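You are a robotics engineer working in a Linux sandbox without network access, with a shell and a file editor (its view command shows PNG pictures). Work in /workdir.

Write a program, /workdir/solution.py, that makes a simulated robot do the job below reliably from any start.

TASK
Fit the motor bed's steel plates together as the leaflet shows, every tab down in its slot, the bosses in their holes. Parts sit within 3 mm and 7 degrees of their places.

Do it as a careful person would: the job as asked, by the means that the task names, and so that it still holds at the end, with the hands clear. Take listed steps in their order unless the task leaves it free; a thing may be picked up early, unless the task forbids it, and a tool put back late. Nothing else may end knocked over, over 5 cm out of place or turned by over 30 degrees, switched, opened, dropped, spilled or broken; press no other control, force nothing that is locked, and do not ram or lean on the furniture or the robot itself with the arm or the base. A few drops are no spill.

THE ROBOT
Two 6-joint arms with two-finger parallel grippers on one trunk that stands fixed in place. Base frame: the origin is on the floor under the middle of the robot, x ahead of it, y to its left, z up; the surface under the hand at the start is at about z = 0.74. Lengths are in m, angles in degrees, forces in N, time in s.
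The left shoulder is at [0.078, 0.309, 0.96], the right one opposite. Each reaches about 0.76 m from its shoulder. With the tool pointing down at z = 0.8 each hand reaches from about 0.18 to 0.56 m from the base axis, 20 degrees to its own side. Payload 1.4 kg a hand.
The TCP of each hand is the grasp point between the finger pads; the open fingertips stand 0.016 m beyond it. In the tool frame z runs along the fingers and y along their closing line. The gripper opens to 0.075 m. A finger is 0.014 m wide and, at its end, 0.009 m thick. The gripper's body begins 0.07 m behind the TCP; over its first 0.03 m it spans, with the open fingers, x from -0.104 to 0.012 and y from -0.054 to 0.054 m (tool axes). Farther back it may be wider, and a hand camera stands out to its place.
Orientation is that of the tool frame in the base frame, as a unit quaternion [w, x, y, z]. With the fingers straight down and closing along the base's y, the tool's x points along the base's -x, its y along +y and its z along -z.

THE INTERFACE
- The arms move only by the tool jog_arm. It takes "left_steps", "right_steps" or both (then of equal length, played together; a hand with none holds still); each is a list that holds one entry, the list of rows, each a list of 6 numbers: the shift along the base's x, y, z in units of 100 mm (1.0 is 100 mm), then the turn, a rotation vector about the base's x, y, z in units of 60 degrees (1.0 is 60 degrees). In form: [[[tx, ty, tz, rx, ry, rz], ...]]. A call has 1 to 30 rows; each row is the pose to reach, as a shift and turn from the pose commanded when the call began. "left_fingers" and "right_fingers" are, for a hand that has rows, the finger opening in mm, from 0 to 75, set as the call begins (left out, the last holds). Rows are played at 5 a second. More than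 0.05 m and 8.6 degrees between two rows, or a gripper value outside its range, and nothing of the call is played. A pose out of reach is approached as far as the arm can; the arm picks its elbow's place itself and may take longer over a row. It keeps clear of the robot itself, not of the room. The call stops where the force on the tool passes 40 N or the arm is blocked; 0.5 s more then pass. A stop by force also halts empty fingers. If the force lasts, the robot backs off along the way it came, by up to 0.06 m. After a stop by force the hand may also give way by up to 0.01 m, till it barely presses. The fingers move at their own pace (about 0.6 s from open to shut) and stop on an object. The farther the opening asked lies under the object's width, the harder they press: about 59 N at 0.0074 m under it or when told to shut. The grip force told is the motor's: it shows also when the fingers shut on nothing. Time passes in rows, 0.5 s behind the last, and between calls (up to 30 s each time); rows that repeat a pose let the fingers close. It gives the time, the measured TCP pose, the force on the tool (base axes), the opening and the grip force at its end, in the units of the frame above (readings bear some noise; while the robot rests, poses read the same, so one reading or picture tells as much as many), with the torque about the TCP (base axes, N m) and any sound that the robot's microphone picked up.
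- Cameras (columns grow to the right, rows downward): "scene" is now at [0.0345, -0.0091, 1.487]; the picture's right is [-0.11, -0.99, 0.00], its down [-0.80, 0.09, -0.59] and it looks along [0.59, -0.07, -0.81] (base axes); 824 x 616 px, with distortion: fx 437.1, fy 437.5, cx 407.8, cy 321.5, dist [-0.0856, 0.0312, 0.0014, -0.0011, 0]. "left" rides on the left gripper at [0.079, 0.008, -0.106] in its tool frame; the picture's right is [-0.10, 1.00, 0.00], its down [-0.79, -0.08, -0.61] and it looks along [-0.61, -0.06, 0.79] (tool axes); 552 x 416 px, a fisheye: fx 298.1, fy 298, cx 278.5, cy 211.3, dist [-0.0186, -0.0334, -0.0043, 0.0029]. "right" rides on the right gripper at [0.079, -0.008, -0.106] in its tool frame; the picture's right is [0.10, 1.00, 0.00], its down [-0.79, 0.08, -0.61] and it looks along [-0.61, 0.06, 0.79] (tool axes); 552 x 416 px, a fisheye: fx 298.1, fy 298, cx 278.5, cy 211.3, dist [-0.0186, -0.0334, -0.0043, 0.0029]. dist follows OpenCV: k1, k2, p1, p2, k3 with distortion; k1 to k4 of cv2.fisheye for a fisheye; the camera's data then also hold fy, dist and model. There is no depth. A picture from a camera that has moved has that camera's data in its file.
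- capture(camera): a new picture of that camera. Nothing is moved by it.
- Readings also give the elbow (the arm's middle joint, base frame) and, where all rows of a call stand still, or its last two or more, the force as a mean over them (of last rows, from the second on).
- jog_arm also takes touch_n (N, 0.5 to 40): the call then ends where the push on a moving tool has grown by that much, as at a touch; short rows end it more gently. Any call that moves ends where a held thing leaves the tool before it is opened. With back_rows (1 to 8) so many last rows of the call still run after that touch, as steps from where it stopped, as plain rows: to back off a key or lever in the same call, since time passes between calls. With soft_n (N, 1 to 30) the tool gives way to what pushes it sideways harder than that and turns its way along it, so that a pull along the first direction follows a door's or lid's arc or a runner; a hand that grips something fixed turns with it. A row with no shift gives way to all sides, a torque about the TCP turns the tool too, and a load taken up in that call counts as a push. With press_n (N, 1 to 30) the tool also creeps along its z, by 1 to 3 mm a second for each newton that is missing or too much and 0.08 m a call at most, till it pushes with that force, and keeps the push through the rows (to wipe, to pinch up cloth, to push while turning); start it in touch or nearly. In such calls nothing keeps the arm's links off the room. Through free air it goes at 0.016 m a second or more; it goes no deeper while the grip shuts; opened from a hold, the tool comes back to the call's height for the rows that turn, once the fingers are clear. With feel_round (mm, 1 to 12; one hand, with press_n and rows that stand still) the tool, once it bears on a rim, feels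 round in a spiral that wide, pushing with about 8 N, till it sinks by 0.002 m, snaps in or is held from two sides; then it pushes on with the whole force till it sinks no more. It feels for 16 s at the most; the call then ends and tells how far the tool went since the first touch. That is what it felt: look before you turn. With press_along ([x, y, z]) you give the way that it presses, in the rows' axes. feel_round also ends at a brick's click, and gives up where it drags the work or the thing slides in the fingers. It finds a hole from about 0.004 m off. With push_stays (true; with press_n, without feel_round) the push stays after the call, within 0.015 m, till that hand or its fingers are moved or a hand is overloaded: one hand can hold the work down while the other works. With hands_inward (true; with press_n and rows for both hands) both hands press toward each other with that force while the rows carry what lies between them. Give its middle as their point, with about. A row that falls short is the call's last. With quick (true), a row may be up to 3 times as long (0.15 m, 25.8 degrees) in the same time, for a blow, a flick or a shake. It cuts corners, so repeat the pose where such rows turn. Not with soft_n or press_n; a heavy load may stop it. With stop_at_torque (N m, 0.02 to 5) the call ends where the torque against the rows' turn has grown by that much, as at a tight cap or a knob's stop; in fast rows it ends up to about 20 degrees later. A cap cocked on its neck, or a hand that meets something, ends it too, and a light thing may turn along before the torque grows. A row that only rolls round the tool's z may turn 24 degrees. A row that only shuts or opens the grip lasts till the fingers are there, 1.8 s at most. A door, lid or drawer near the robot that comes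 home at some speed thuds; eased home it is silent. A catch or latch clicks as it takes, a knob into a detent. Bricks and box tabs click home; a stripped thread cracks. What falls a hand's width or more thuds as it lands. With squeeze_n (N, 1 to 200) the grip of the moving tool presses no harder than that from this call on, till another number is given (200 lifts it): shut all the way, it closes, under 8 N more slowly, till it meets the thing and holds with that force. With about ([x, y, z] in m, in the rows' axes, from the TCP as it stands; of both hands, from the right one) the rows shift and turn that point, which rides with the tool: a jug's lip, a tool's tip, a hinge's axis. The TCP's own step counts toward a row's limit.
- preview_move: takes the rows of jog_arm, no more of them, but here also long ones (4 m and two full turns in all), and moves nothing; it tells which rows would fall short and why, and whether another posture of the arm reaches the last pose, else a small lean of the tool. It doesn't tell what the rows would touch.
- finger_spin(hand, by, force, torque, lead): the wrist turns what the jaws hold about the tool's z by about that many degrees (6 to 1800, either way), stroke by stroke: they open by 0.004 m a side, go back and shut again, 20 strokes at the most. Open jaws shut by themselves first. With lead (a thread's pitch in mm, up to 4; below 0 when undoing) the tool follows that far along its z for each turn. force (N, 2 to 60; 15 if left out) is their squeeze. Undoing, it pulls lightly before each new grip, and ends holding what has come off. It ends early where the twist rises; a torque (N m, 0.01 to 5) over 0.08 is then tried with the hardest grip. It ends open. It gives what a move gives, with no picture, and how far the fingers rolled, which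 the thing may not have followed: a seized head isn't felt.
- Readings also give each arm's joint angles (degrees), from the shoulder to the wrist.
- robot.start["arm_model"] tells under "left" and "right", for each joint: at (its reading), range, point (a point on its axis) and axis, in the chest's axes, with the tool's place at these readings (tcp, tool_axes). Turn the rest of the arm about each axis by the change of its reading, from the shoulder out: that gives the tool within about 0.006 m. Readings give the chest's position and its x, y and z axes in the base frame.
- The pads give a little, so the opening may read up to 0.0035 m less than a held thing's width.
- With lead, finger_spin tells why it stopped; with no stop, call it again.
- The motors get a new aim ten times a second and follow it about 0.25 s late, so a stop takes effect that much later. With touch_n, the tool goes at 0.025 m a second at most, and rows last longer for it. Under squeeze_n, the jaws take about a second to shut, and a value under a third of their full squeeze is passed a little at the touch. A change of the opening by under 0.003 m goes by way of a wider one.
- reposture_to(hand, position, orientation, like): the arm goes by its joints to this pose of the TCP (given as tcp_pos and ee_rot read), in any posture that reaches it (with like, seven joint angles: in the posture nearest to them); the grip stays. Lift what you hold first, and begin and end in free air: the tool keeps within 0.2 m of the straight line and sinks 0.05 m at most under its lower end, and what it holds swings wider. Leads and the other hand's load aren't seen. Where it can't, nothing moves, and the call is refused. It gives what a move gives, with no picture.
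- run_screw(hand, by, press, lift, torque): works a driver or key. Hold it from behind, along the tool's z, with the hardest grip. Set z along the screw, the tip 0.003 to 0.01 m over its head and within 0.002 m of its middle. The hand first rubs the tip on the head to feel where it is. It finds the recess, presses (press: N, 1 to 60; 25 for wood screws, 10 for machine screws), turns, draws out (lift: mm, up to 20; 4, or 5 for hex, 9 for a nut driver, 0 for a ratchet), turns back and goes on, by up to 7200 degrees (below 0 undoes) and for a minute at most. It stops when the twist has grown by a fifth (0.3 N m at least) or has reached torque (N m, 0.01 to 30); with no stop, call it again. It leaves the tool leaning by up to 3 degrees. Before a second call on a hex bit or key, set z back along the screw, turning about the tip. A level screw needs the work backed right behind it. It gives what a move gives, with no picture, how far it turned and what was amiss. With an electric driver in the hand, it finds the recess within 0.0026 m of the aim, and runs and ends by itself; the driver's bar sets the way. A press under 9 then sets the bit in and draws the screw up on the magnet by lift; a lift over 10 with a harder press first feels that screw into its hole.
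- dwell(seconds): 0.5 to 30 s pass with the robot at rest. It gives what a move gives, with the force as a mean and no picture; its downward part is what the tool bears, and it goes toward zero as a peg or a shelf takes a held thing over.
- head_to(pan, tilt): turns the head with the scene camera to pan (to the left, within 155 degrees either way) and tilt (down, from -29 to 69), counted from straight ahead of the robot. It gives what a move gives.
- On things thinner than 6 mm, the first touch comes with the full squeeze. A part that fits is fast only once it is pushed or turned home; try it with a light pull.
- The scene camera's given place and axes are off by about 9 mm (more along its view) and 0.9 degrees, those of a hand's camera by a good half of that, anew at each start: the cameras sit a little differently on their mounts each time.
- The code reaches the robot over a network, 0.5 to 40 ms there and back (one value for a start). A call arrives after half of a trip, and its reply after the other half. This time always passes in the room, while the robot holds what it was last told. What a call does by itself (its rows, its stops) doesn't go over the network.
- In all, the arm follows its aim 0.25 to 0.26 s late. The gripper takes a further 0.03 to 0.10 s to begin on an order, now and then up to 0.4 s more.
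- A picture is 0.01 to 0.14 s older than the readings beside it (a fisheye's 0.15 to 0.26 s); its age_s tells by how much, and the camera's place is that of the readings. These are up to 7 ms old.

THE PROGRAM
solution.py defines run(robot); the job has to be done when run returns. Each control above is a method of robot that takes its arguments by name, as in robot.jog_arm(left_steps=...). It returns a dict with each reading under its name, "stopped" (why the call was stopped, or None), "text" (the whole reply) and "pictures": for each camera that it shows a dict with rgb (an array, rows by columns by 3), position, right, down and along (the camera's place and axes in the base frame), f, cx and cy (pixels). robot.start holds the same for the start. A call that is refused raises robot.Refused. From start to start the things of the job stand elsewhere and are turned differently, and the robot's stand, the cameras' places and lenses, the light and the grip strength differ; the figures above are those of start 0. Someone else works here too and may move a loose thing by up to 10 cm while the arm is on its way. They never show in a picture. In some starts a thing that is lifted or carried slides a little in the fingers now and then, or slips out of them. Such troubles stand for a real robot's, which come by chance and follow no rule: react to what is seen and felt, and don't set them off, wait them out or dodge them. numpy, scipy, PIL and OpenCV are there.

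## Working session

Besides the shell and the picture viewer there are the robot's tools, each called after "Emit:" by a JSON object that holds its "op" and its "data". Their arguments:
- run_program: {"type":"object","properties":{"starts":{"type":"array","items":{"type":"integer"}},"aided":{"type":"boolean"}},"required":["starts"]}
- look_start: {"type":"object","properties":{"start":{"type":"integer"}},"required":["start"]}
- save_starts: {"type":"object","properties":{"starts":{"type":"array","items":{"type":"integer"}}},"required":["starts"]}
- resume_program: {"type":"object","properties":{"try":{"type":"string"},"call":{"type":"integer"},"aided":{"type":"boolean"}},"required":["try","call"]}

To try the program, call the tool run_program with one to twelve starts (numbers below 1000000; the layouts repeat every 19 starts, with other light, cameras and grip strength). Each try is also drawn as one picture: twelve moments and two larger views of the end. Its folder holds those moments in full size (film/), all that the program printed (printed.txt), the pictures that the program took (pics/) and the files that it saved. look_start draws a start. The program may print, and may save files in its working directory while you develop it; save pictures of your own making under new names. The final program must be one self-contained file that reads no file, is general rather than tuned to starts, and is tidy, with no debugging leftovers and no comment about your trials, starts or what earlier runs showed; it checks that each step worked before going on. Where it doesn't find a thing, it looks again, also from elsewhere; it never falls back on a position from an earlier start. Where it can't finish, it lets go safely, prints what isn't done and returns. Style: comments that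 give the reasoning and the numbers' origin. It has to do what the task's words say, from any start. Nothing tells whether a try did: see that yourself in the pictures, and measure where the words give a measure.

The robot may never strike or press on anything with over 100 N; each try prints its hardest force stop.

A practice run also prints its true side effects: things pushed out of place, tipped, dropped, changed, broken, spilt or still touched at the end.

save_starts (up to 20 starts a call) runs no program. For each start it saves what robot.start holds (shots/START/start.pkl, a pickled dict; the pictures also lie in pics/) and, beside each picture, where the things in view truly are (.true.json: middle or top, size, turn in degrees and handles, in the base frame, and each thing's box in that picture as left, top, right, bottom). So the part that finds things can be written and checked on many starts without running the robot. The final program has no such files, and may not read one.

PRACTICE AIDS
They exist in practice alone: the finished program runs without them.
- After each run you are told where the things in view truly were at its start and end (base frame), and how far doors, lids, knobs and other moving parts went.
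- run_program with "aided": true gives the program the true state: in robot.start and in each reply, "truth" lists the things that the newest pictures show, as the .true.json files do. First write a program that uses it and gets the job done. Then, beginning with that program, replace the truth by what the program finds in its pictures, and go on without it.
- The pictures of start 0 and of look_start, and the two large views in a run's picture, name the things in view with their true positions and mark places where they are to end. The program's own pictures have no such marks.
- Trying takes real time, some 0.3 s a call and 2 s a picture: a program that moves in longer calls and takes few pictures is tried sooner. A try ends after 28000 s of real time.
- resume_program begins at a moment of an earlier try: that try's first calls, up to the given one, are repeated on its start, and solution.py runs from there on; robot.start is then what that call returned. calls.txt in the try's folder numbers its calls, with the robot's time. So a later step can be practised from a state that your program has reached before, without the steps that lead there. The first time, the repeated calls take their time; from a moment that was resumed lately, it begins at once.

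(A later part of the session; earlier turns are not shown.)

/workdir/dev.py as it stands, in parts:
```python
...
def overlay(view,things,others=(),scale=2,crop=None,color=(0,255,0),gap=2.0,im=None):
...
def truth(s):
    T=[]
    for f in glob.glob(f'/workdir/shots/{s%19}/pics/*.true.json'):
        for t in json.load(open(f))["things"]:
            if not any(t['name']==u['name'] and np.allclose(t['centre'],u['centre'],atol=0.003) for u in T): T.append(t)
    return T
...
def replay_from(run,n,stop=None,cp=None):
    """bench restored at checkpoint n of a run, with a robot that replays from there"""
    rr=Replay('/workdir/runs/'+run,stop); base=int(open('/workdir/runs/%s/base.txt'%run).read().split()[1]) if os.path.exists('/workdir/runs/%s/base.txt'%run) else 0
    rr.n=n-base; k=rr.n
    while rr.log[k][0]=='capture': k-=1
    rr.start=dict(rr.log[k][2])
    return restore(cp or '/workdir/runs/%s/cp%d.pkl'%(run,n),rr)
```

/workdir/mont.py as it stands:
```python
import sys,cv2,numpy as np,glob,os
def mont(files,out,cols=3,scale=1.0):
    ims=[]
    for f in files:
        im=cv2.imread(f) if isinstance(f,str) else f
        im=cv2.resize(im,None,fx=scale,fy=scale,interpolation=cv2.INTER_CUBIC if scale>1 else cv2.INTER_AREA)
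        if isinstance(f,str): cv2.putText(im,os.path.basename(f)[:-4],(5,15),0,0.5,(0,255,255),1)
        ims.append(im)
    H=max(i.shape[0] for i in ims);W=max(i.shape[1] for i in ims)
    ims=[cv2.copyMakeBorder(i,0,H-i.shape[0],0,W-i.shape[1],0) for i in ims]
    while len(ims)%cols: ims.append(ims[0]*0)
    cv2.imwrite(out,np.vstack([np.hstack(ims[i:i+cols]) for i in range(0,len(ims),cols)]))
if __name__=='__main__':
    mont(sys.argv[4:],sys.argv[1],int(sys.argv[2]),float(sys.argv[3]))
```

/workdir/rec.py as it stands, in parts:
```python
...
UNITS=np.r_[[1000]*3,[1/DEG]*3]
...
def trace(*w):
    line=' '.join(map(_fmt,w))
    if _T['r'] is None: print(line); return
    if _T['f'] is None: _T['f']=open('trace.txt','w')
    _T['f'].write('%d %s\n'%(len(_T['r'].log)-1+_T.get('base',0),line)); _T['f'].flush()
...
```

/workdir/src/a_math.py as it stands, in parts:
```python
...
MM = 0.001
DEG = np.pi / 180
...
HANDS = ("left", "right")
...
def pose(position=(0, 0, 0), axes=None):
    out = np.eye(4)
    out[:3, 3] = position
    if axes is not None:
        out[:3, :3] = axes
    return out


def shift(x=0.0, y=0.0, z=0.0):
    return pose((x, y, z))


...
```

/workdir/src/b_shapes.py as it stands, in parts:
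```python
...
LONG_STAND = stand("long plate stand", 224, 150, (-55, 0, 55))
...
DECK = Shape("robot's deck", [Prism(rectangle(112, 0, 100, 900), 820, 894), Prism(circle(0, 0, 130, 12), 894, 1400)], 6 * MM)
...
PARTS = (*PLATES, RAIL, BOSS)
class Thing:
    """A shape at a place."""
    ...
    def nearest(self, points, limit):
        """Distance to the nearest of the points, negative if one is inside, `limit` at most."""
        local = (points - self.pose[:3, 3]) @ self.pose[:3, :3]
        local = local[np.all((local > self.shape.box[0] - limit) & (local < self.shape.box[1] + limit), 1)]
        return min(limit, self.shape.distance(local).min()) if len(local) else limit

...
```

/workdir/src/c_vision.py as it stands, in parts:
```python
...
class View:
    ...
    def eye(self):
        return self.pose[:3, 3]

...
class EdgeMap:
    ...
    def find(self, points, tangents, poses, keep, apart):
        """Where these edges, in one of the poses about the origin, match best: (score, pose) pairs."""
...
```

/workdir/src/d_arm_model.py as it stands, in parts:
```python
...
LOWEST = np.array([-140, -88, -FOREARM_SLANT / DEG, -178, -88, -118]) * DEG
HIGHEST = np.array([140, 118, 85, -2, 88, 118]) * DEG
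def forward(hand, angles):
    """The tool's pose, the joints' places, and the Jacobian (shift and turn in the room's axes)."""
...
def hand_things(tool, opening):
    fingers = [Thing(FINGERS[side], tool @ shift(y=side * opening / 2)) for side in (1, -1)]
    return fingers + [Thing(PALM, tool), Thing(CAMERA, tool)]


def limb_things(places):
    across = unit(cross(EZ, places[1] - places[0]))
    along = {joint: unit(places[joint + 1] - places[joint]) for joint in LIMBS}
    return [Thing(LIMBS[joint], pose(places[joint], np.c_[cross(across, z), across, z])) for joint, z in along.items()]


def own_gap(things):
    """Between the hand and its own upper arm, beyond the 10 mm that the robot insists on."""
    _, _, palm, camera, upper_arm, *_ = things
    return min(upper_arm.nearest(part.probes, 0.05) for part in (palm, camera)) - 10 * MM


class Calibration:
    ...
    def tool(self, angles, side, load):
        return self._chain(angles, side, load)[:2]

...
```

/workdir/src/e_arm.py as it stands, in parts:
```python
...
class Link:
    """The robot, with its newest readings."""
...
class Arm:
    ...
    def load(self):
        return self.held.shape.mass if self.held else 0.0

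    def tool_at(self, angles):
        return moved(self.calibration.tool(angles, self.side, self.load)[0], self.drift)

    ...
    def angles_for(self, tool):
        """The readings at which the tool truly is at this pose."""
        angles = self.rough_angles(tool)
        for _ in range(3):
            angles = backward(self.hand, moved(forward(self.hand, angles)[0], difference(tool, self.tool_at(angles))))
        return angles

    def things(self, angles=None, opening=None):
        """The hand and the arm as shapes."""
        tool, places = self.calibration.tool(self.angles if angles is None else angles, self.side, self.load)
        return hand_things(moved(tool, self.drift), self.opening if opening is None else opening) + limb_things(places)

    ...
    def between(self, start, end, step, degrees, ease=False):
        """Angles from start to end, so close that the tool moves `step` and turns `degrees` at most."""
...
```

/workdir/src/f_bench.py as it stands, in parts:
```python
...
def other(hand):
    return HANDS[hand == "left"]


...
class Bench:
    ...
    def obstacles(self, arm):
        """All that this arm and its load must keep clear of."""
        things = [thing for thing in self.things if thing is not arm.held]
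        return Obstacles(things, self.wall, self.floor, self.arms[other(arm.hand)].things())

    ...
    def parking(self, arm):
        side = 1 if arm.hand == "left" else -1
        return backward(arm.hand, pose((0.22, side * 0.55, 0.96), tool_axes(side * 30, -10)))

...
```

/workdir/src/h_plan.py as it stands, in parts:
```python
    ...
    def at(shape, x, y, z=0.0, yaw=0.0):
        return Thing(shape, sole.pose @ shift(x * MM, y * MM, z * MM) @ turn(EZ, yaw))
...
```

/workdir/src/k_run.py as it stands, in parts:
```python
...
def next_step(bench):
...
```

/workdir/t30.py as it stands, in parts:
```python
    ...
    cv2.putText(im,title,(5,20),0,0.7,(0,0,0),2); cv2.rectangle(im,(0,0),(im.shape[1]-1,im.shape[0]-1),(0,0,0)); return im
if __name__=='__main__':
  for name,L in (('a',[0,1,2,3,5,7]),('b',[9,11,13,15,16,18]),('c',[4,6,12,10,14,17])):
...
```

```bash
cd /workdir && cat > t40.py <<'EOF'
exec(open('/workdir/dev.py').read())
def why(b,arm,angles,opening=None):
    ob=b.obstacles(arm); things=arm.things(angles,opening)
    if arm.held: things.append(Thing(arm.held.shape,things[2].pose@arm.grip))
    out=[(own_gap(things),'own','')]
    for m in things:
        p=m.probes
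        out.append((p[:,2].min()-ob.floor,m.shape.name,'floor')); out.append((ob.wall-p[:,0].max(),m.shape.name,'wall'))
        for t,pad in zip(ob.things,ob.pads):
            pad=pad*(m.shape not in PARTS)
            out.append((min(t.nearest(p,0.025+pad),m.nearest(t.probes,0.025+pad))-pad,m.shape.name,t.shape.name))
    return min(out)
def explain(b,arm,goal,opening=None):
    start=arm.goal
    print('start',start/DEG,why(b,arm,start,opening)); print('goal',goal/DEG,why(b,arm,goal,opening))
    def raised(angles, by):
        angles = arm.angles_for(shift(z=by) @ arm.tool_at(angles))
        return np.clip(angles, LOWEST + np.array([3, 3, 14, 3, 3, 3]) * DEG, HIGHEST - 3 * DEG)
    detours = [[]] + [vias for by in (0.04, 0.1) for vias in ([raised(start, by)], [raised(goal, by)], [raised(start, by), raised(goal, by)])]
    detours.append([raised(start, 0.1), b.parking(arm), raised(goal, 0.1)])
    for vias in detours:
        stops=[start,*vias,goal]
        print(len(vias),[min((why(b,arm,q,opening),i) for i,q in enumerate(arm.between(a,c,20*MM,6))) for a,c in zip(stops,stops[1:])])
if __name__=='__main__':
    b=replay_from('023_start19',87); arm=b.arms['left']
    print(arm.tool[:3,3],b.wall)
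    explain(b,arm,b.parking(arm))
EOF
python3 t40.py 2>&1 | sed 's/np.float64//g' | cut -c1-260; for s in 20 24 28 35 37 22; do echo == $s; grep -v -E "^\S+ +(press|hover|held|high|watch|miss|width|let go|near|  )" runs/023_start$s/trace.txt | tail -n +15 | grep -v checkpoint| uniq | awk '!seen[$0]++' | cut -c1-150 | grep -B3 -A1 TROUBLE | head -40; done
```

```text
[0.69 0.41 0.81] 0.8279665982506131
start [ 13.41  66.61 -48.25 -50.01  -0.19  39.63] ((0.016256213736102754), 'arm', "robot's deck")
goal [ 56.15   5.78  12.11 -26.88  -4.39 -25.81] ((0.023209140235604275), 'arm', "robot's deck")
0 [(((0.012609657787318151), 'arm', "robot's deck"), 10)]
1 [(((0.016159871776387003), 'arm', "robot's deck"), 2), (((0.012617503310578204), 'arm', "robot's deck"), 10)]
1 [(((0.012610067586266371), 'arm', "robot's deck"), 10), (((0.023209140235604275), 'arm', "robot's deck"), 2)]
2 [(((0.016159871776387003), 'arm', "robot's deck"), 2), (((0.012611349459704546), 'arm', "robot's deck"), 10), (((0.023209140235604275), 'arm', "robot's deck"), 2)]
1 [(((0.01649154628233085), 'arm', "robot's deck"), 0), (((0.012608063614420906), 'arm', "robot's deck"), 10)]
1 [(((0.012607183200757044), 'arm', "robot's deck"), 11), (((0.022092988329516117), 'arm', "robot's deck"), 0)]
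2 [(((0.01649154628233085), 'arm', "robot's deck"), 0), (((0.012600604948905136), 'arm', "robot's deck"), 11), (((0.022092988329516117), 'arm', "robot's deck"), 0)]
3 [(((0.01649154628233085), 'arm', "robot's deck"), 0), (((0.012608063614420906), 'arm', "robot's deck"), 10), (((0.021877591351446735), 'arm', "robot's deck"), 5), (((0.022092988329516117), 'arm', "robot's deck"), 0)]
== 20
31 TAKE round boss left 0.24 [-3.42 0.00 -11.93 0.00 20.00 0.00]
31 TROUBLE no clear way for the left arm
31 TAKE round boss left 0.22 [2.59 0.00 -11.77 0.00 -15.00 0.00]
38 PUT round boss [0.426 0.450 0.754] [0.00 0.00 1.00]
40 TROUBLE the round boss slipped out of the fingers
40 LOSE round boss [0.428 0.451 0.813]
--
49 FOUND round boss [0.406 0.450 0.749] [-1.00 -0.00 -0.03]
49 TAKE top rail right 3.14 [-33.26 0.00 -13.97 0.00 -10.00 0.00]
55 PUT top rail [0.396 -0.570 0.743] [0.00 0.00 1.00]
58 TROUBLE the top rail slipped out of the fingers
58 LOSE top rail [0.399 -0.573 0.760]
60 FOUND top rail [0.396 -0.572 0.744] [0.01 -0.02 1.00]
61 DRAG left -45 [672.30 264.56 -126.38 -991.98] [567.85 369.01 411.04 -911.62]
62 TROUBLE no clear way for the left arm
62 DRAG left -45 [672.30 264.56 -126.38 -991.98] [567.85 369.01 411.04 -911.62]
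--
346 TAKE top rail right 3.33 [3.42 0.00 -14.43 0.00 -20.00 0.00]
388 FITTED top rail [-0.85 -0.09 -0.26 -0.97 -0.06 -0.12] 0.75 558
388 DRAG left -45 [672.30 264.56 -126.38 -991.98] [567.85 369.01 411.04 -911.62]
390 TROUBLE no clear way for the left arm
390 DRAG left -45 [672.30 264.56 -126.38 -991.98] [567.85 369.01 411.04 -911.62]
== 24
20 TAKE top rail right 4.74 [6.43 0.00 -13.76 0.00 -40.00 0.00]
27 PUT top rail [0.497 -0.420 0.743] [0.00 0.00 1.00]
35 DRAG right -45 [424.01 -401.74 965.06 -262.01] [418.27 -415.60 986.01 -166.70]
37 TROUBLE the top rail has moved
37 DRAG left -45 [684.16 215.31 222.00 -975.05] [643.98 357.32 265.73 -964.05]
38 TROUBLE no clear way for the left arm
38 DRAG left -45 [684.16 215.31 222.00 -975.05] [643.98 357.32 265.73 -964.05]
--
275 TAKE lifting eye right -0.02 [1.74 0.00 -49.97 0.00 -10.00 0.00]
302 FITTED lifting eye [0.33 -0.26 -0.08 0.06 0.26 0.47] 0.79 206
302 TAKE lifting eye right 1.19 [7.66 0.00 -48.65 0.00 -50.00 0.00]
305 TROUBLE the lifting eye has moved
305 TAKE lifting eye right 1.41 [8.66 0.00 -47.06 0.00 -60.00 0.00]
307 TROUBLE the lifting eye has moved
307 TAKE lifting eye right 3.20 [7.66 0.00 -48.65 0.00 -50.00 0.00]
313 TROUBLE no clear way for the right arm
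314 END 7 open
== 28
89 TAKE top rail right 2.34 [5.00 0.00 -14.36 0.00 -30.00 0.00]
98 PUT top rail [0.429 -0.450 0.743] [0.00 0.00 1.00]
106 DRAG left -45 [710.32 206.22 40.50 -999.18] [748.75 344.01 -167.88 -985.81]
107 TROUBLE no clear way for the left arm
107 DRAG left -45 [710.32 206.22 40.50 -999.18] [748.75 344.01 -167.88 -985.81]
--
346 TAKE top rail right 3.17 [3.42 0.00 -14.43 0.00 -20.00 0.00]
369 FITTED top rail [-0.12 0.28 -0.82 -2.69 -0.45 -0.04] 0.67 573
369 DRAG left -45 [710.32 206.22 40.50 -999.18] [693.10 352.79 65.22 -997.87]
371 TROUBLE no clear way for the left arm
371 DRAG left -45 [710.32 206.22 40.50 -999.18] [693.10 352.79 65.22 -997.87]
== 35
38 TAKE round boss right 0.35 [5.00 0.00 -11.86 0.00 -30.00 0.00]
47 PUT round boss [0.446 -0.390 0.754] [0.00 0.00 1.00]
54 DRAG left 45 [754.85 168.48 45.08 -998.98] [739.38 308.55 129.55 -991.57]
55 TROUBLE no clear way for the left arm
55 DRAG left 45 [754.85 168.48 45.08 -998.98] [739.38 308.55 129.55 -991.57]
55 TAKE top rail right 4.30 [41.43 0.00 -13.76 0.00 -40.00 0.00]
55 TROUBLE no clear way for the right arm
55 TAKE top rail right 5.06 [7.66 0.00 -12.65 0.00 -50.00 0.00]
55 TAKE top rail right 5.10 [42.66 0.00 -12.65 0.00 -50.00 0.00]
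62 PUT top rail [0.506 -0.480 0.743] [0.00 0.00 1.00]
69 TAKE round boss right 12.23 [11.57 0.00 -10.95 0.00 -59.00 0.00]
69 TROUBLE no clear way for the right arm
69 TAKE round boss right 14.23 [11.57 0.00 -10.95 0.00 -59.00 0.00]
--
314 TAKE top rail right 3.66 [6.43 0.00 -13.76 0.00 -40.00 0.00]
345 FITTED top rail [-0.67 0.87 0.13 -0.56 0.10 -0.01] 0.73 521
345 DRAG left 45 [754.85 168.48 45.08 -998.98] [751.33 301.19 84.66 -996.41]
347 TROUBLE no clear way for the left arm
347 DRAG left 45 [754.85 168.48 45.08 -998.98] [751.33 301.19 84.66 -996.41]
== 37
29 TAKE round boss left 0.35 [5.00 0.00 -11.86 0.00 -30.00 0.00]
36 PUT round boss [0.444 0.420 0.754] [0.00 0.00 1.00]
44 DRAG left -45 [622.95 257.92 45.47 -998.97] [569.92 310.96 309.45 -950.92]
44 TROUBLE no clear way for the left arm
44 TAKE long rib right 0.01 [1.74 0.00 -45.97 0.00 -10.00 0.00]
--
293 TAKE top rail right 3.06 [15.00 0.00 -14.36 0.00 -30.00 0.00]
330 FITTED top rail [-0.69 0.65 -0.25 0.01 -0.17 -0.17] 0.70 491
330 DRAG left -45 [622.95 257.92 45.47 -998.97] [569.92 310.96 309.45 -950.92]
332 TROUBLE no clear way for the left arm
332 DRAG left -45 [622.95 257.92 45.47 -998.97] [569.92 310.96 309.45 -950.92]
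== 22
186 TAKE sloped end rib left 1.10 [5.00 0.00 -46.36 0.00 -30.00 0.00]
217 FITTED sloped end rib [0.12 0.15 -0.18 0.04 -0.32 0.11] 0.74 327
217 TAKE sloped end rib left 1.19 [5.00 0.00 -46.36 0.00 -30.00 0.00]
238 TROUBLE the left arm: the pose is out of reach
256 TROUBLE the left arm: the pose is out of reach
276 TROUBLE the left arm: the pose is out of reach
291 TROUBLE the left arm: the pose is out of reach
307 TROUBLE the left arm: the pose is out of reach
326 TROUBLE the left arm: the pose is out of reach
347 TROUBLE the left arm: the pose is out of reach
365 TROUBLE the left arm: the pose is out of reach
383 TROUBLE the left arm: the pose is out of reach
401 TROUBLE the left arm: the pose is out of reach
419 TROUBLE the left arm: the pose is out of reach
442 TROUBLE the left arm: the pose is out of reach
458 TROUBLE the left arm: the pose is out of reach
473 TROUBLE the left arm: the pose is out of reach
488 TROUBLE the left arm: the pose is out of reach
494 END 9 open
```

```bash
cd /workdir && sed -n '/^302 TAKE/,$p' runs/023_start24/trace.txt | cut -c1-200 | head -24; sed -n '/^35 DRAG/,+4p' runs/023_start24/trace.txt | cut -c1-200;  echo; sed -n '/^217 TAKE/,/^256/p' runs/023_start22/trace.txt | cut -c1-200; python3 - <<'EOF'
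import pickle
L=pickle.load(open('/workdir/runs/023_start22/log.pkl','rb'))
for n in (238,256): print(L[n][0],L[n][2]['text'][:900])
EOF
sed -n '/^70 DRAG/,/^88 TAKE/p' runs/023_start19/trace.txt | cut -c1-200
```

```text
302 TAKE lifting eye right 1.19 [7.66 0.00 -48.65 0.00 -50.00 0.00]
305 near lifting eye [7.87 -0.37 1.33 0.08 0.13 0.00] 0.82 153
305 TROUBLE the lifting eye has moved
305 checkpoint 304 t 851.70 wall 1647 cpu 148 MB 274
305 TAKE lifting eye right 1.41 [8.66 0.00 -47.06 0.00 -60.00 0.00]
307 near lifting eye [-9.12 0.71 -0.55 0.94 -0.02 2.02] 0.78 119
307 TROUBLE the lifting eye has moved
307 checkpoint 306 t 853.80 wall 1652 cpu 149 MB 274
307 TAKE lifting eye right 3.20 [7.66 0.00 -48.65 0.00 -50.00 0.00]
309 near lifting eye [-3.61 -0.01 0.53 -0.05 0.04 0.07] 0.73 123
311 miss [-0.85 -1.01 -0.24 -0.03 0.20 -0.03]
312 width 4.60
313 TROUBLE no clear way for the right arm
313 checkpoint 313 t 863.00 wall 1665 cpu 150 MB 274
313 TROUBLE no clear way for the right arm
313 checkpoint 313 t 863.00 wall 1666 cpu 151 MB 274
313 TROUBLE no clear way for the right arm
313 checkpoint 313 t 863.00 wall 1667 cpu 152 MB 274
313 TROUBLE no clear way for the right arm
313 checkpoint 313 t 863.00 wall 1668 cpu 153 MB 274
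313 TROUBLE no clear way for the right arm
313 checkpoint 313 t 863.00 wall 1669 cpu 154 MB 274
313 TROUBLE no clear way for the right arm
313 checkpoint 313 t 863.00 wall 1670 cpu 155 MB 274
35 DRAG right -45 [424.01 -401.74 965.06 -262.01] [418.27 -415.60 986.01 -166.70]
37 near top rail [4.21 2.24 4.61 0.83 -1.18 -0.25] 0.81 371
37 TROUBLE the top rail has moved
37 checkpoint 36 t 116.60 wall 317 cpu 53 MB 274
37 DRAG left -45 [684.16 215.31 222.00 -975.05] [643.98 357.32 265.73 -964.05]

217 TAKE sloped end rib left 1.19 [5.00 0.00 -46.36 0.00 -30.00 0.00]
221 near sloped end rib [1.37 0.24 0.40 1.54 -0.44 0.51] 0.67 186
223 miss [0.50 -1.15 0.63 0.03 -0.28 0.03]
224 width 4.80
226 watch 142.45
230 held (1 1) [-0.35 0.37 -0.97 0.00 0.52 0.21] 0.66 342 drift [-0.22 -0.03 -0.19 -0.08 0.01 0.04]
230   high [-0.60 -0.96 89.51 -0.23 0.32 -0.17] goal [0.000 0.000 0.000]
234 held (1 1) [0.06 0.01 0.07 0.00 0.19 0.04] 0.70 332 drift [0.15 0.26 -0.16 -0.12 0.07 0.09]
234   hover [0.36 -0.09 0.11 -0.00 0.16 0.02] 0.60
235   press [-0.000 -0.000 -0.000] -> [0.38 -0.15 45.66 0.04 0.24 0.15]
236   press [-0.000 -0.000 -0.000] -> [0.33 -0.46 31.50 -0.16 0.10 0.19]
237   press [-0.000 -0.000 -0.000] -> [0.37 0.96 17.21 0.05 -0.12 0.38]
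238 TROUBLE the left arm: the pose is out of reach
238 checkpoint 238 t 680.50 wall 1324 cpu 160 MB 288
242 watch 142.45
245 held (1 1) [0.04 -0.00 -0.02 -0.00 -0.16 -0.02] 0.69 317 drift [-0.03 -0.33 -0.13 -0.08 0.04 -0.03]
245   high [0.51 -0.33 87.86 -0.46 -0.59 0.23] goal [0.000 0.000 0.000]
252 held (1 1) [0.10 -0.04 -0.01 0.00 0.04 0.07] 0.70 333 drift [0.16 -0.08 -0.34 -0.04 0.03 0.06]
252   hover [0.52 -0.59 0.21 -0.15 -0.06 -0.00] 0.85
253   press [-0.000 -0.000 -0.000] -> [0.12 0.86 44.71 0.08 0.18 0.12]
254   press [-0.000 -0.000 -0.000] -> [-0.47 0.18 30.14 -0.04 -0.04 0.15]
255   press [-0.000 -0.000 -0.000] -> [-0.19 1.01 14.33 0.22 -0.07 0.25]
256 TROUBLE the left arm: the pose is out of reach
jog_arm time: 680.5
left_tcp_pos: [0.3165, 0.0827, 0.8084]
left_ee_rot: [0.27, 0.002, 0.963, -0.014]
left_ft_force: [2.7, -0.1, -1.0]
left_moment: [0.01, 0.06, -0.01]
left_gripper_width: 0.0048
left_grip_force: 54.3
left_joint angles: [45.7, 14.3, 0.0, 133.4, 8.1, 110.7, 41.0]
left_elbow: [0.1178, 0.237, 1.2167]
left hand out of reach, approached as far as the arm can: row 4 (row 4: the arm would meet the robot's body; short by 0.004 m and 0.0 degrees)
right_tcp_pos: [0.331, -0.0591, 0.929]
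right_ee_rot: [-0.303, 0.654, -0.627, -0.295]
right_ft_force: [1.3, 1.5, 1.0]
right_moment: [-0.07, 0.01, -0.03]
right_gripper_width: 0.0748
right_grip_force: 0.0
right_joint angles: [27.7, 3.0, 0.0, 121.4, 27.0, 47.0, -53.4]
right_elbow: [0.0911, -0.2825, 1.2245]
left joints allow a turn about the tool's z of: [50.0, -70.0]
chest position: [0.0002, 0.0001, 0.9599]
chest axes: [[1.0, 0.0, -0.0001], [0.0, 1.0,
jog_arm time: 721.9
left_tcp_pos: [0.3168, 0.0829, 0.8078]
left_ee_rot: [0.271, 0.002, 0.963, -0.014]
left_ft_force: [2.7, -0.7, -0.4]
left_moment: [0.02, 0.03, -0.01]
left_gripper_width: 0.0048
left_grip_force: 54.4
left_joint angles: [45.6, 14.4, 0.0, 133.5, 7.9, 110.7, 40.9]
left_elbow: [0.1188, 0.238, 1.2181]
left hand out of reach, approached as far as the arm can: row 1 (row 1: the arm would meet the robot's body; short by 0.003 m and 1.0 degrees)
right_tcp_pos: [0.2348, -0.0688, 0.9165]
right_ee_rot: [-0.25, 0.756, -0.497, -0.345]
right_ft_force: [0.4, 0.0, -0.2]
right_moment: [-0.04, -0.03, -0.06]
right_gripper_width: 0.0748
right_grip_force: 0.0
right_joint angles: [33.3, -5.0, 0.0, 130.9, 39.4, 41.2, -73.3]
right_elbow: [0.0584, -0.302, 1.2244]
left joints allow a turn about the tool's z of: [40.0, -70.0]
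chest position: [0.0001, 0.0001, 0.9599]
chest axes: [[1.0, 0.0, -0.0001], [0.0, 
70 DRAG left -45 [730.15 128.92 -117.29 -993.10] [689.97 270.92 95.47 -995.43]
72 near top rail [-0.34 -8.09 -0.86 0.26 0.02 0.13] 0.76 445
72 TROUBLE the top rail has moved
72 checkpoint 71 t 197.20 wall 423 cpu 60 MB 299
72 DRAG left -45 [737.98 127.65 -115.13 -993.35] [693.81 264.30 96.72 -995.31]
74 near top rail [-0.39 -5.02 1.59 -0.41 0.05 -0.09] 0.75 422
76   over [0.13 -0.30 1.93 -0.16 0.36 0.00]
77   drawn [-49.24 137.62 -0.90] miss [-5.41 4.51 -7.01] [4.90 -0.30 7.10]
80 near top rail [-0.02 16.35 1.52 0.65 -0.22 9.05] 0.78 474
80 checkpoint 79 t 217.30 wall 483 cpu 66 MB 299
80 DRAG left -45 [693.02 268.34 251.97 -967.74] [681.54 409.21 198.13 -980.18]
82 near top rail [-0.49 -2.25 -5.74 -1.13 0.67 0.15] 0.78 461
84   over [2.06 0.06 7.28 0.00 -0.60 0.13]
85   drawn [-8.99 141.01 3.70] miss [-3.04 3.53 -7.05] [-3.80 -1.10 5.30]
88 near top rail [0.71 18.45 -0.64 0.39 -0.07 10.24] 0.75 481
88 checkpoint 87 t 235.20 wall 525 cpu 70 MB 299
88 TAKE long rib right -0.03 [1.74 0.00 -45.97 0.00 -10.00 0.00]
```

```bash
cd /workdir && ls runs/023_start24/cp3*.pkl; cat > t41.py <<'EOF'
exec(open('/workdir/dev.py').read())
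b=replay_from('023_start24',299) if os.path.exists('runs/023_start24/cp299.pkl') else None
ims=[]
_fn=find_near
def find_near(bench,views,thing,search,turns=(0,)):
    r=_fn(bench,views,thing,search,turns); a=bench.arms['right']
    print(views[0].anchored,a.drift*UNITS,thing.pose[:3,3]*1000,np.sqrt(np.diag(r.covariance))*UNITS)
    ims.append(overlay(views[0],[thing,bench.sole]+[t for t in bench.fixtures if t.shape is LONG_STAND],bench.things,scale=1)); return r
for i in range(3):
    try: next_step(b)
    except Trouble as t: print(t)
cv2.imwrite('v/a.png',np.hstack(ims))
EOF
python3 t41.py 2>&1 | tail -20
```

```text
runs/023_start24/cp300.pkl
runs/023_start24/cp304.pkl
runs/023_start24/cp306.pkl
runs/023_start24/cp313.pkl
runs/023_start24/cp34.pkl
runs/023_start24/cp36.pkl
runs/023_start24/cp38.pkl
Traceback (most recent call last):
  File "/workdir/t41.py", line 10, in <module>
    try: next_step(b)
         ~~~~~~~~~^^^
  File "/workdir/src/k_run.py", line 57, in next_step
    if bench.missing:
       ^^^^^^^^^^^^^
AttributeError: 'NoneType' object has no attribute 'missing'
```

```bash
cd /workdir && python3 - <<'EOF'
s=open('dev.py').read()
s=s.replace("    rr.n=n-base; k=rr.n\n","    at=[int(l.split()[0]) for l in open('/workdir/runs/%s/trace.txt'%run) if ' checkpoint %d '%n in l]\n    rr.n=(at[-1] if at else n)-base; k=rr.n\n")
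open('dev.py','w').write(s)
EOF
sed -i 's/^b=replay_from.*/b=replay_from("023_start24",300)/' t41.py && python3 t41.py 2>&1 | tail -20
```

```text
TAKE lifting eye right 1.19 [7.66 0.00 -48.65 0.00 -50.00 0.00]
near lifting eye [7.87 -0.37 1.33 0.08 0.13 0.00] 0.82 153
False [-0.  0. -0. -0.  0.  0.] [ 569.36 -226.32  756.72] [0.97 0.11 0.58 0.19 0.69 0.32]
the lifting eye has moved
TAKE lifting eye right 1.41 [8.66 0.00 -47.06 0.00 -60.00 0.00]
near lifting eye [-9.12 0.71 -0.55 0.94 -0.02 2.02] 0.78 119
False [-0.  0. -0.  0.  0.  0.] [ 560.35 -224.51  756.17] [1.82 0.12 0.49 0.27 0.7  0.27]
the lifting eye has moved
TAKE lifting eye right 3.20 [7.66 0.00 -48.65 0.00 -50.00 0.00]
near lifting eye [-3.61 -0.01 0.53 -0.05 0.04 0.07] 0.73 123
True [-0.26  0.22  0.13  0.01 -0.    0.01] [ 556.73 -224.39  756.7 ] [1.64 0.24 0.61 0.24 0.7  0.61]
miss [-0.85 -1.01 -0.24 -0.03 0.20 -0.03]
width 4.60
no clear way for the right arm
```

View /workdir/v/a.png

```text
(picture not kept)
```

```bash
cd /workdir && cat > t42.py <<'EOF'
exec(open('/workdir/dev.py').read())
deck=Thing(DECK,np.eye(4))
for f in sorted(glob.glob('runs/*/log.pkl')):
    try: L=pickle.load(open(f,'rb'))
    except Exception: continue
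    for n,(name,kw,r) in enumerate(L):
        if name=='jog_arm' and 'short by' in r.get('text',''):
            class R: start=r
            line=[l for l in r['text'].split('\n') if 'short by' in l][0]; h=line.split()[0]
            if h not in HANDS: continue
            link=Link(R); a=Arm(link,h); o=Arm(link,other(h))
            def nominal(a):
                tool,pl,_=forward(a.hand,a.angles); return hand_things(tool,a.opening)+limb_things(pl)
            T=nominal(a); O=nominal(o)
            print(f[5:16],n,h,line[line.find('(row'):][8:70],'deck',[int(1000*min(deck.nearest(t.probes,0.06),t.nearest(deck.probes,0.06))) for t in T],'own',int(own_gap(T)*1000),'other',int(1000*min(min(t.nearest(u.probes,0.06),u.nearest(t.probes,0.06)) for t in T for u in O)))
EOF
python3 t42.py 2>&1 | tail -32; cat e9.py | head -60
```

```text
003_start0/ 4 right joint 4 at its end (1 is at the shoulder); short by 0.001 m an deck [60, 60, 60, 60, 18, 60, 60] own 40 other 60
003_start0/ 29 left  joint 4 at its end (1 is at the shoulder); short by 0.006 m a deck [60, 60, 60, 60, 19, 60, 60] own 40 other 60
003_start0/ 35 left  joint 6 at its end (1 is at the shoulder); short by 0.012 m a deck [60, 60, 60, 60, 30, 60, 60] own 40 other 60
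005_start0/ 19 right joint 4 at its end (1 is at the shoulder); short by 0.008 m an deck [60, 60, 60, 60, 20, 60, 60] own 40 other 60
005_start0/ 41 right joint 4 at its end (1 is at the shoulder); short by 0.01 m and deck [60, 60, 60, 60, 16, 60, 60] own 40 other 60
005_start0/ 49 left joint 4 at its end (1 is at the shoulder); short by 0.009 m an deck [60, 60, 60, 60, 17, 60, 60] own 40 other 60
005_start0/ 55 left joint 4 at its end (1 is at the shoulder); short by 0.011 m an deck [60, 60, 60, 60, 17, 60, 60] own 40 other 60
005_start0/ 89 left joint 4 at its end (1 is at the shoulder); short by 0.016 m an deck [60, 60, 60, 60, 17, 60, 60] own 40 other 60
005_start0/ 102 right joint 4 at its end (1 is at the shoulder); short by 0.009 m an deck [60, 60, 60, 60, 21, 60, 60] own 40 other 60
005_start0/ 104 right joint 4 at its end (1 is at the shoulder); short by 0.029 m an deck [60, 60, 60, 60, 21, 60, 60] own 40 other 60
016_start12 80 right the arm would meet the other arm; short by 0.008 m and 2.0 deg deck [60, 60, 60, 60, 16, 60, 60] own 40 other 29
020_start12 317 left  the arm would meet the robot's body; short by 0.018 m and 4.0 deck [60, 60, 60, 60, 16, 59, 60] own -4 other 60
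023_start22 238 left the arm would meet the robot's body; short by 0.004 m and 0.0  deck [60, 60, 60, 0, 23, 60, 60] own 40 other 59
023_start22 256 left the arm would meet the robot's body; short by 0.003 m and 1.0  deck [60, 60, 60, 0, 23, 60, 60] own 40 other 57
023_start22 276 left the arm would meet the robot's body; short by 0.005 m and 0.0  deck [60, 60, 60, 0, 22, 60, 60] own 40 other 55
023_start22 291 left the arm would meet the robot's body; short by 0.005 m and 1.0  deck [60, 60, 60, -1, 23, 60, 60] own 40 other 59
023_start22 307 left the arm would meet the robot's body; short by 0.005 m and 1.0  deck [60, 60, 60, -1, 23, 60, 60] own 40 other 59
023_start22 326 left the arm would meet the robot's body; short by 0.004 m and 0.0  deck [60, 60, 60, 0, 23, 60, 60] own 40 other 57
023_start22 347 left the arm would meet the robot's body; short by 0.004 m and 0.0  deck [60, 60, 60, 0, 23, 60, 60] own 40 other 56
023_start22 365 left the arm would meet the robot's body; short by 0.003 m and 1.0  deck [60, 60, 60, 0, 23, 60, 60] own 40 other 56
023_start22 383 left the arm would meet the robot's body; short by 0.004 m and 0.0  deck [60, 60, 60, 0, 23, 60, 60] own 40 other 58
023_start22 401 left the arm would meet the robot's body; short by 0.005 m and 1.0  deck [60, 60, 60, -1, 23, 60, 60] own 40 other 59
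023_start22 419 left the arm would meet the robot's body; short by 0.005 m and 0.0  deck [60, 60, 60, 0, 23, 60, 60] own 40 other 60
023_start22 442 left the arm would meet the robot's body; short by 0.004 m and 1.0  deck [60, 60, 60, 0, 23, 60, 60] own 40 other 59
023_start22 458 left the arm would meet the robot's body; short by 0.004 m and 0.0  deck [60, 60, 60, 0, 23, 60, 60] own 40 other 59
023_start22 473 left the arm would meet the robot's body; short by 0.004 m and 1.0  deck [60, 60, 60, 0, 23, 60, 60] own 40 other 56
023_start22 488 left the arm would meet the robot's body; short by 0.004 m and 0.0  deck [60, 60, 60, 0, 23, 60, 60] own 40 other 58
def run(robot):
    b=Bench(robot); out=[]
    for arm in b.arms.values(): b.park(arm)
    arm=b.arms['left']; rng=np.random.default_rng(1); o=forward('left',arm.aim)[0]
    while len(out)<420:
        q=rng.uniform(LOWEST+np.array([30,10,8,60,20,5])*DEG,HIGHEST-np.array([30,10,1,2,20,5])*DEG)
        t=forward('left',q)[0]
        if not(0.05<t[0,3]<0.5 and -0.15<t[1,3]<0.7 and 0.76<t[2,3]<1.15 and t[2,2]<-0.3): continue
        Q=[arm.aim+(q-arm.aim)*k/30 for k in range(1,31)]
        rows=np.array([difference(forward('left',a)[0],o) for a in Q])
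        if np.linalg.norm(rows[:,3:],axis=1).max()>170*DEG: continue
        try: r=robot.preview_move(left_steps=[(rows/np.repeat([0.1,60*DEG],3)).tolist()])['text']
        except robot.Refused as e: r='REF '+str(e)
        out.append((Q,r))
    pickle.dump(out,open('prev.pkl','wb'))
```

```bash
cd /workdir && grep -v checkpoint runs/023_start31/trace.txt | tail -n +15 | grep -v -E "^\S+ +(press|hover|high|watch|miss|width|let go|  )" | cut -c1-170 | awk '!seen[$0]++' | grep -B6 -A22 -m1 slipped; ls runs/023_start31/*.jpg | head -20; echo; head -16 runs/023_start30/trace.txt | tail -4 | cut -c1-200; grep candidate runs/023_start30/trace.txt | head -4; grep -c "slid?" runs/023*/trace.txt
```

```text
105 near long rib [0.48 -0.36 0.22 -0.02 -0.15 -0.01] 0.75 240
114 held (1 1) [-0.14 0.24 1.86 0.00 -0.48 0.11] 0.74 306 drift [-0.25 -0.01 0.19 -0.01 0.01 0.07]
121 held (1 1) [-0.05 0.02 0.29 0.00 -0.15 -0.01] 0.77 305 drift [0.16 -0.64 0.18 -0.11 -0.02 -0.01]
129 FITTED long rib [-0.00 0.18 -0.19 -0.13 0.02 0.19] 0.69 446
129 TAKE square middle rib left 1.27 [5.00 0.00 -46.36 0.00 -30.00 0.00]
133 near square middle rib [0.14 -0.68 -0.57 -0.44 -0.59 0.15] 0.83 175
138 TROUBLE the square middle rib slipped out of the fingers
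138 LOSE square middle rib [0.444 0.296 0.879]
140 near square middle rib [-2.41 8.85 -0.05 -3.11 0.06 -0.55] 0.27 123
147 review sole plate [0.00 0.00 0.00 0.00 0.00 0.00] 0.80 678
147 review short plate stand [-0.68 -0.74 0.00 0.00 0.00 -0.01] 0.54 2022
147 review long plate stand [0.29 1.09 0.00 0.00 0.00 0.04] 0.74 607
147 review rail rest [-0.19 -0.65 0.00 0.00 0.00 -0.12] 0.75 205
147 review boss block [0.12 0.62 0.00 0.00 0.00 0.09] 0.86 87
147 near sloped end rib [0.01 0.01 -0.59 0.67 0.08 0.16] 0.73 303
147 near sloped end rib [0.02 -0.20 -0.07 0.24 0.13 -0.11] 0.84 342
147 near square middle rib [0.22 2.61 -0.16 -6.84 0.14 0.17] 0.75 345
147 near top rail [-0.57 -0.09 -0.05 0.43 0.04 0.10] 0.88 161
147 near square middle rib [0.74 10.17 -0.97 -0.79 0.34 0.12] 0.43 356
147 candidate square middle rib [0.582 0.551 0.770] [0.010 0.564 0.826] 0.54
184 review sole plate [0.00 0.00 0.00 0.00 0.00 0.00] 0.81 1872
184 review short plate stand [0.10 -0.18 0.00 0.00 0.00 0.05] 0.58 3015
184 review long plate stand [-0.16 -1.03 0.00 0.00 0.00 -0.02] 0.75 1795
184 review rail rest [-0.04 0.41 0.00 0.00 0.00 -0.08] 0.73 378
184 review boss block [-0.61 -0.40 0.00 0.00 0.00 -0.09] 0.89 510
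184 near sloped end rib [-0.02 0.75 0.32 1.01 0.33 -0.61] 0.69 471
184 near sloped end rib [0.14 -0.34 0.27 -0.53 -0.01 0.04] 0.81 440
184 near square middle rib [0.11 -0.07 0.01 -0.02 0.04 -0.02] 0.75 483
184 near lifting eye [0.04 -0.26 0.00 0.27 -0.02 0.52] 0.75 373
runs/023_start31/s0082_held.jpg
runs/023_start31/s0101_fitted.jpg
runs/023_start31/s0114_held.jpg
runs/023_start31/s0129_fitted.jpg
runs/023_start31/s0184_found.jpg
runs/023_start31/s0195_held.jpg
runs/023_start31/s0217_fitted.jpg
runs/023_start31/s0266_found.jpg
runs/023_start31/s0311_found.jpg
runs/023_start31/s0317_found.jpg
runs/023_start31/s0362_found.jpg
runs/023_start31/s0407_found.jpg
runs/023_start31/s0413_found.jpg
runs/023_start31/s0419_found.jpg
runs/023_start31/s0425_found.jpg
runs/023_start31/s0431_found.jpg
runs/023_start31/s0476_found.jpg

29 (top rail [0.366 -0.045 0.751] 0.79) (top rail [0.212 -0.485 0.757] 0.24)
29 (round boss [0.406 -0.203 0.759] 0.76) (round boss [0.545 -0.240 0.751] 0.75) (round boss [0.676 -0.315 0.751] 0.68) (round boss [0.662 0.151 0.751] 0.64)
29 checkpoint 29 t 61.10 wall 334 cpu 68 MB 299
33 review sole plate [-0.08 -0.02 0.00 0.00 0.00 -0.01] 0.90 163
33 candidate top rail [0.257 -0.536 0.757] [-0.022 0.628 0.778] 0.27
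56 candidate top rail [0.374 -0.055 0.763] [-0.00 0.22 0.98] 0.29
60 candidate top rail [0.232 -0.599 0.771] [-0.27 -0.16 0.95] 0.20
64 candidate top rail [0.257 -0.535 0.756] [-0.025 0.627 0.779] 0.28
runs/023_start19/trace.txt:0
runs/023_start20/trace.txt:0
runs/023_start22/trace.txt:1
runs/023_start24/trace.txt:0
runs/023_start27/trace.txt:0
runs/023_start28/trace.txt:0
runs/023_start30/trace.txt:0
runs/023_start31/trace.txt:0
runs/023_start35/trace.txt:1
runs/023_start37/trace.txt:0
```

```bash
cd /workdir && ls runs/023_start30/pics | head -22 | tr '\n' ' '; python3 - <<'EOF'
import cv2,glob,numpy as np
a=cv2.imread('runs/023_start31/s0266_found.jpg')
f=sorted(glob.glob('runs/023_start30/pics/*scene.png'))
b=cv2.imread(f[1]); print(f[:3])
b=cv2.resize(b[130:430,220:580],None,fx=2,fy=2,interpolation=cv2.INTER_CUBIC)
cv2.imwrite('v/a.png',np.hstack([a,b]))
EOF
python3 - <<'EOF'
exec(open('/workdir/dev.py').read())
for t in truth(11):
    if t['name'] in('top rail','rail rest','sole plate','boss block'): print({k:v for k,v in t.items() if k!='box'})
EOF
```

```text
000_left.json 000_left.png 000_right.json 000_right.png 000_scene.json 000_scene.png 007_scene.json 007_scene.png 010_left.json 010_left.png 012_left.json 012_left.png 015_left.json 015_left.png 017_left.json 017_left.png 020_left.json 020_left.png 026_right.json 026_right.png 028_right.json 028_right.png ['runs/023_start30/pics/000_scene.png', 'runs/023_start30/pics/007_scene.png', 'runs/023_start30/pics/042_scene.png']
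{'name': 'top rail', 'centre': [0.379, -0.041, 0.751], 'size': [0.186, 0.034, 0.007], 'yaw': 138.0, 'tilt': 0, 'foot_top_z': [0.748, 0.755]}
{'name': 'top rail', 'centre': [0.658, -0.028, 0.75], 'size': [0.186, 0.034, 0.007], 'yaw': 122.0, 'tilt': 25, 'foot_top_z': [0.74, 0.761]}
```

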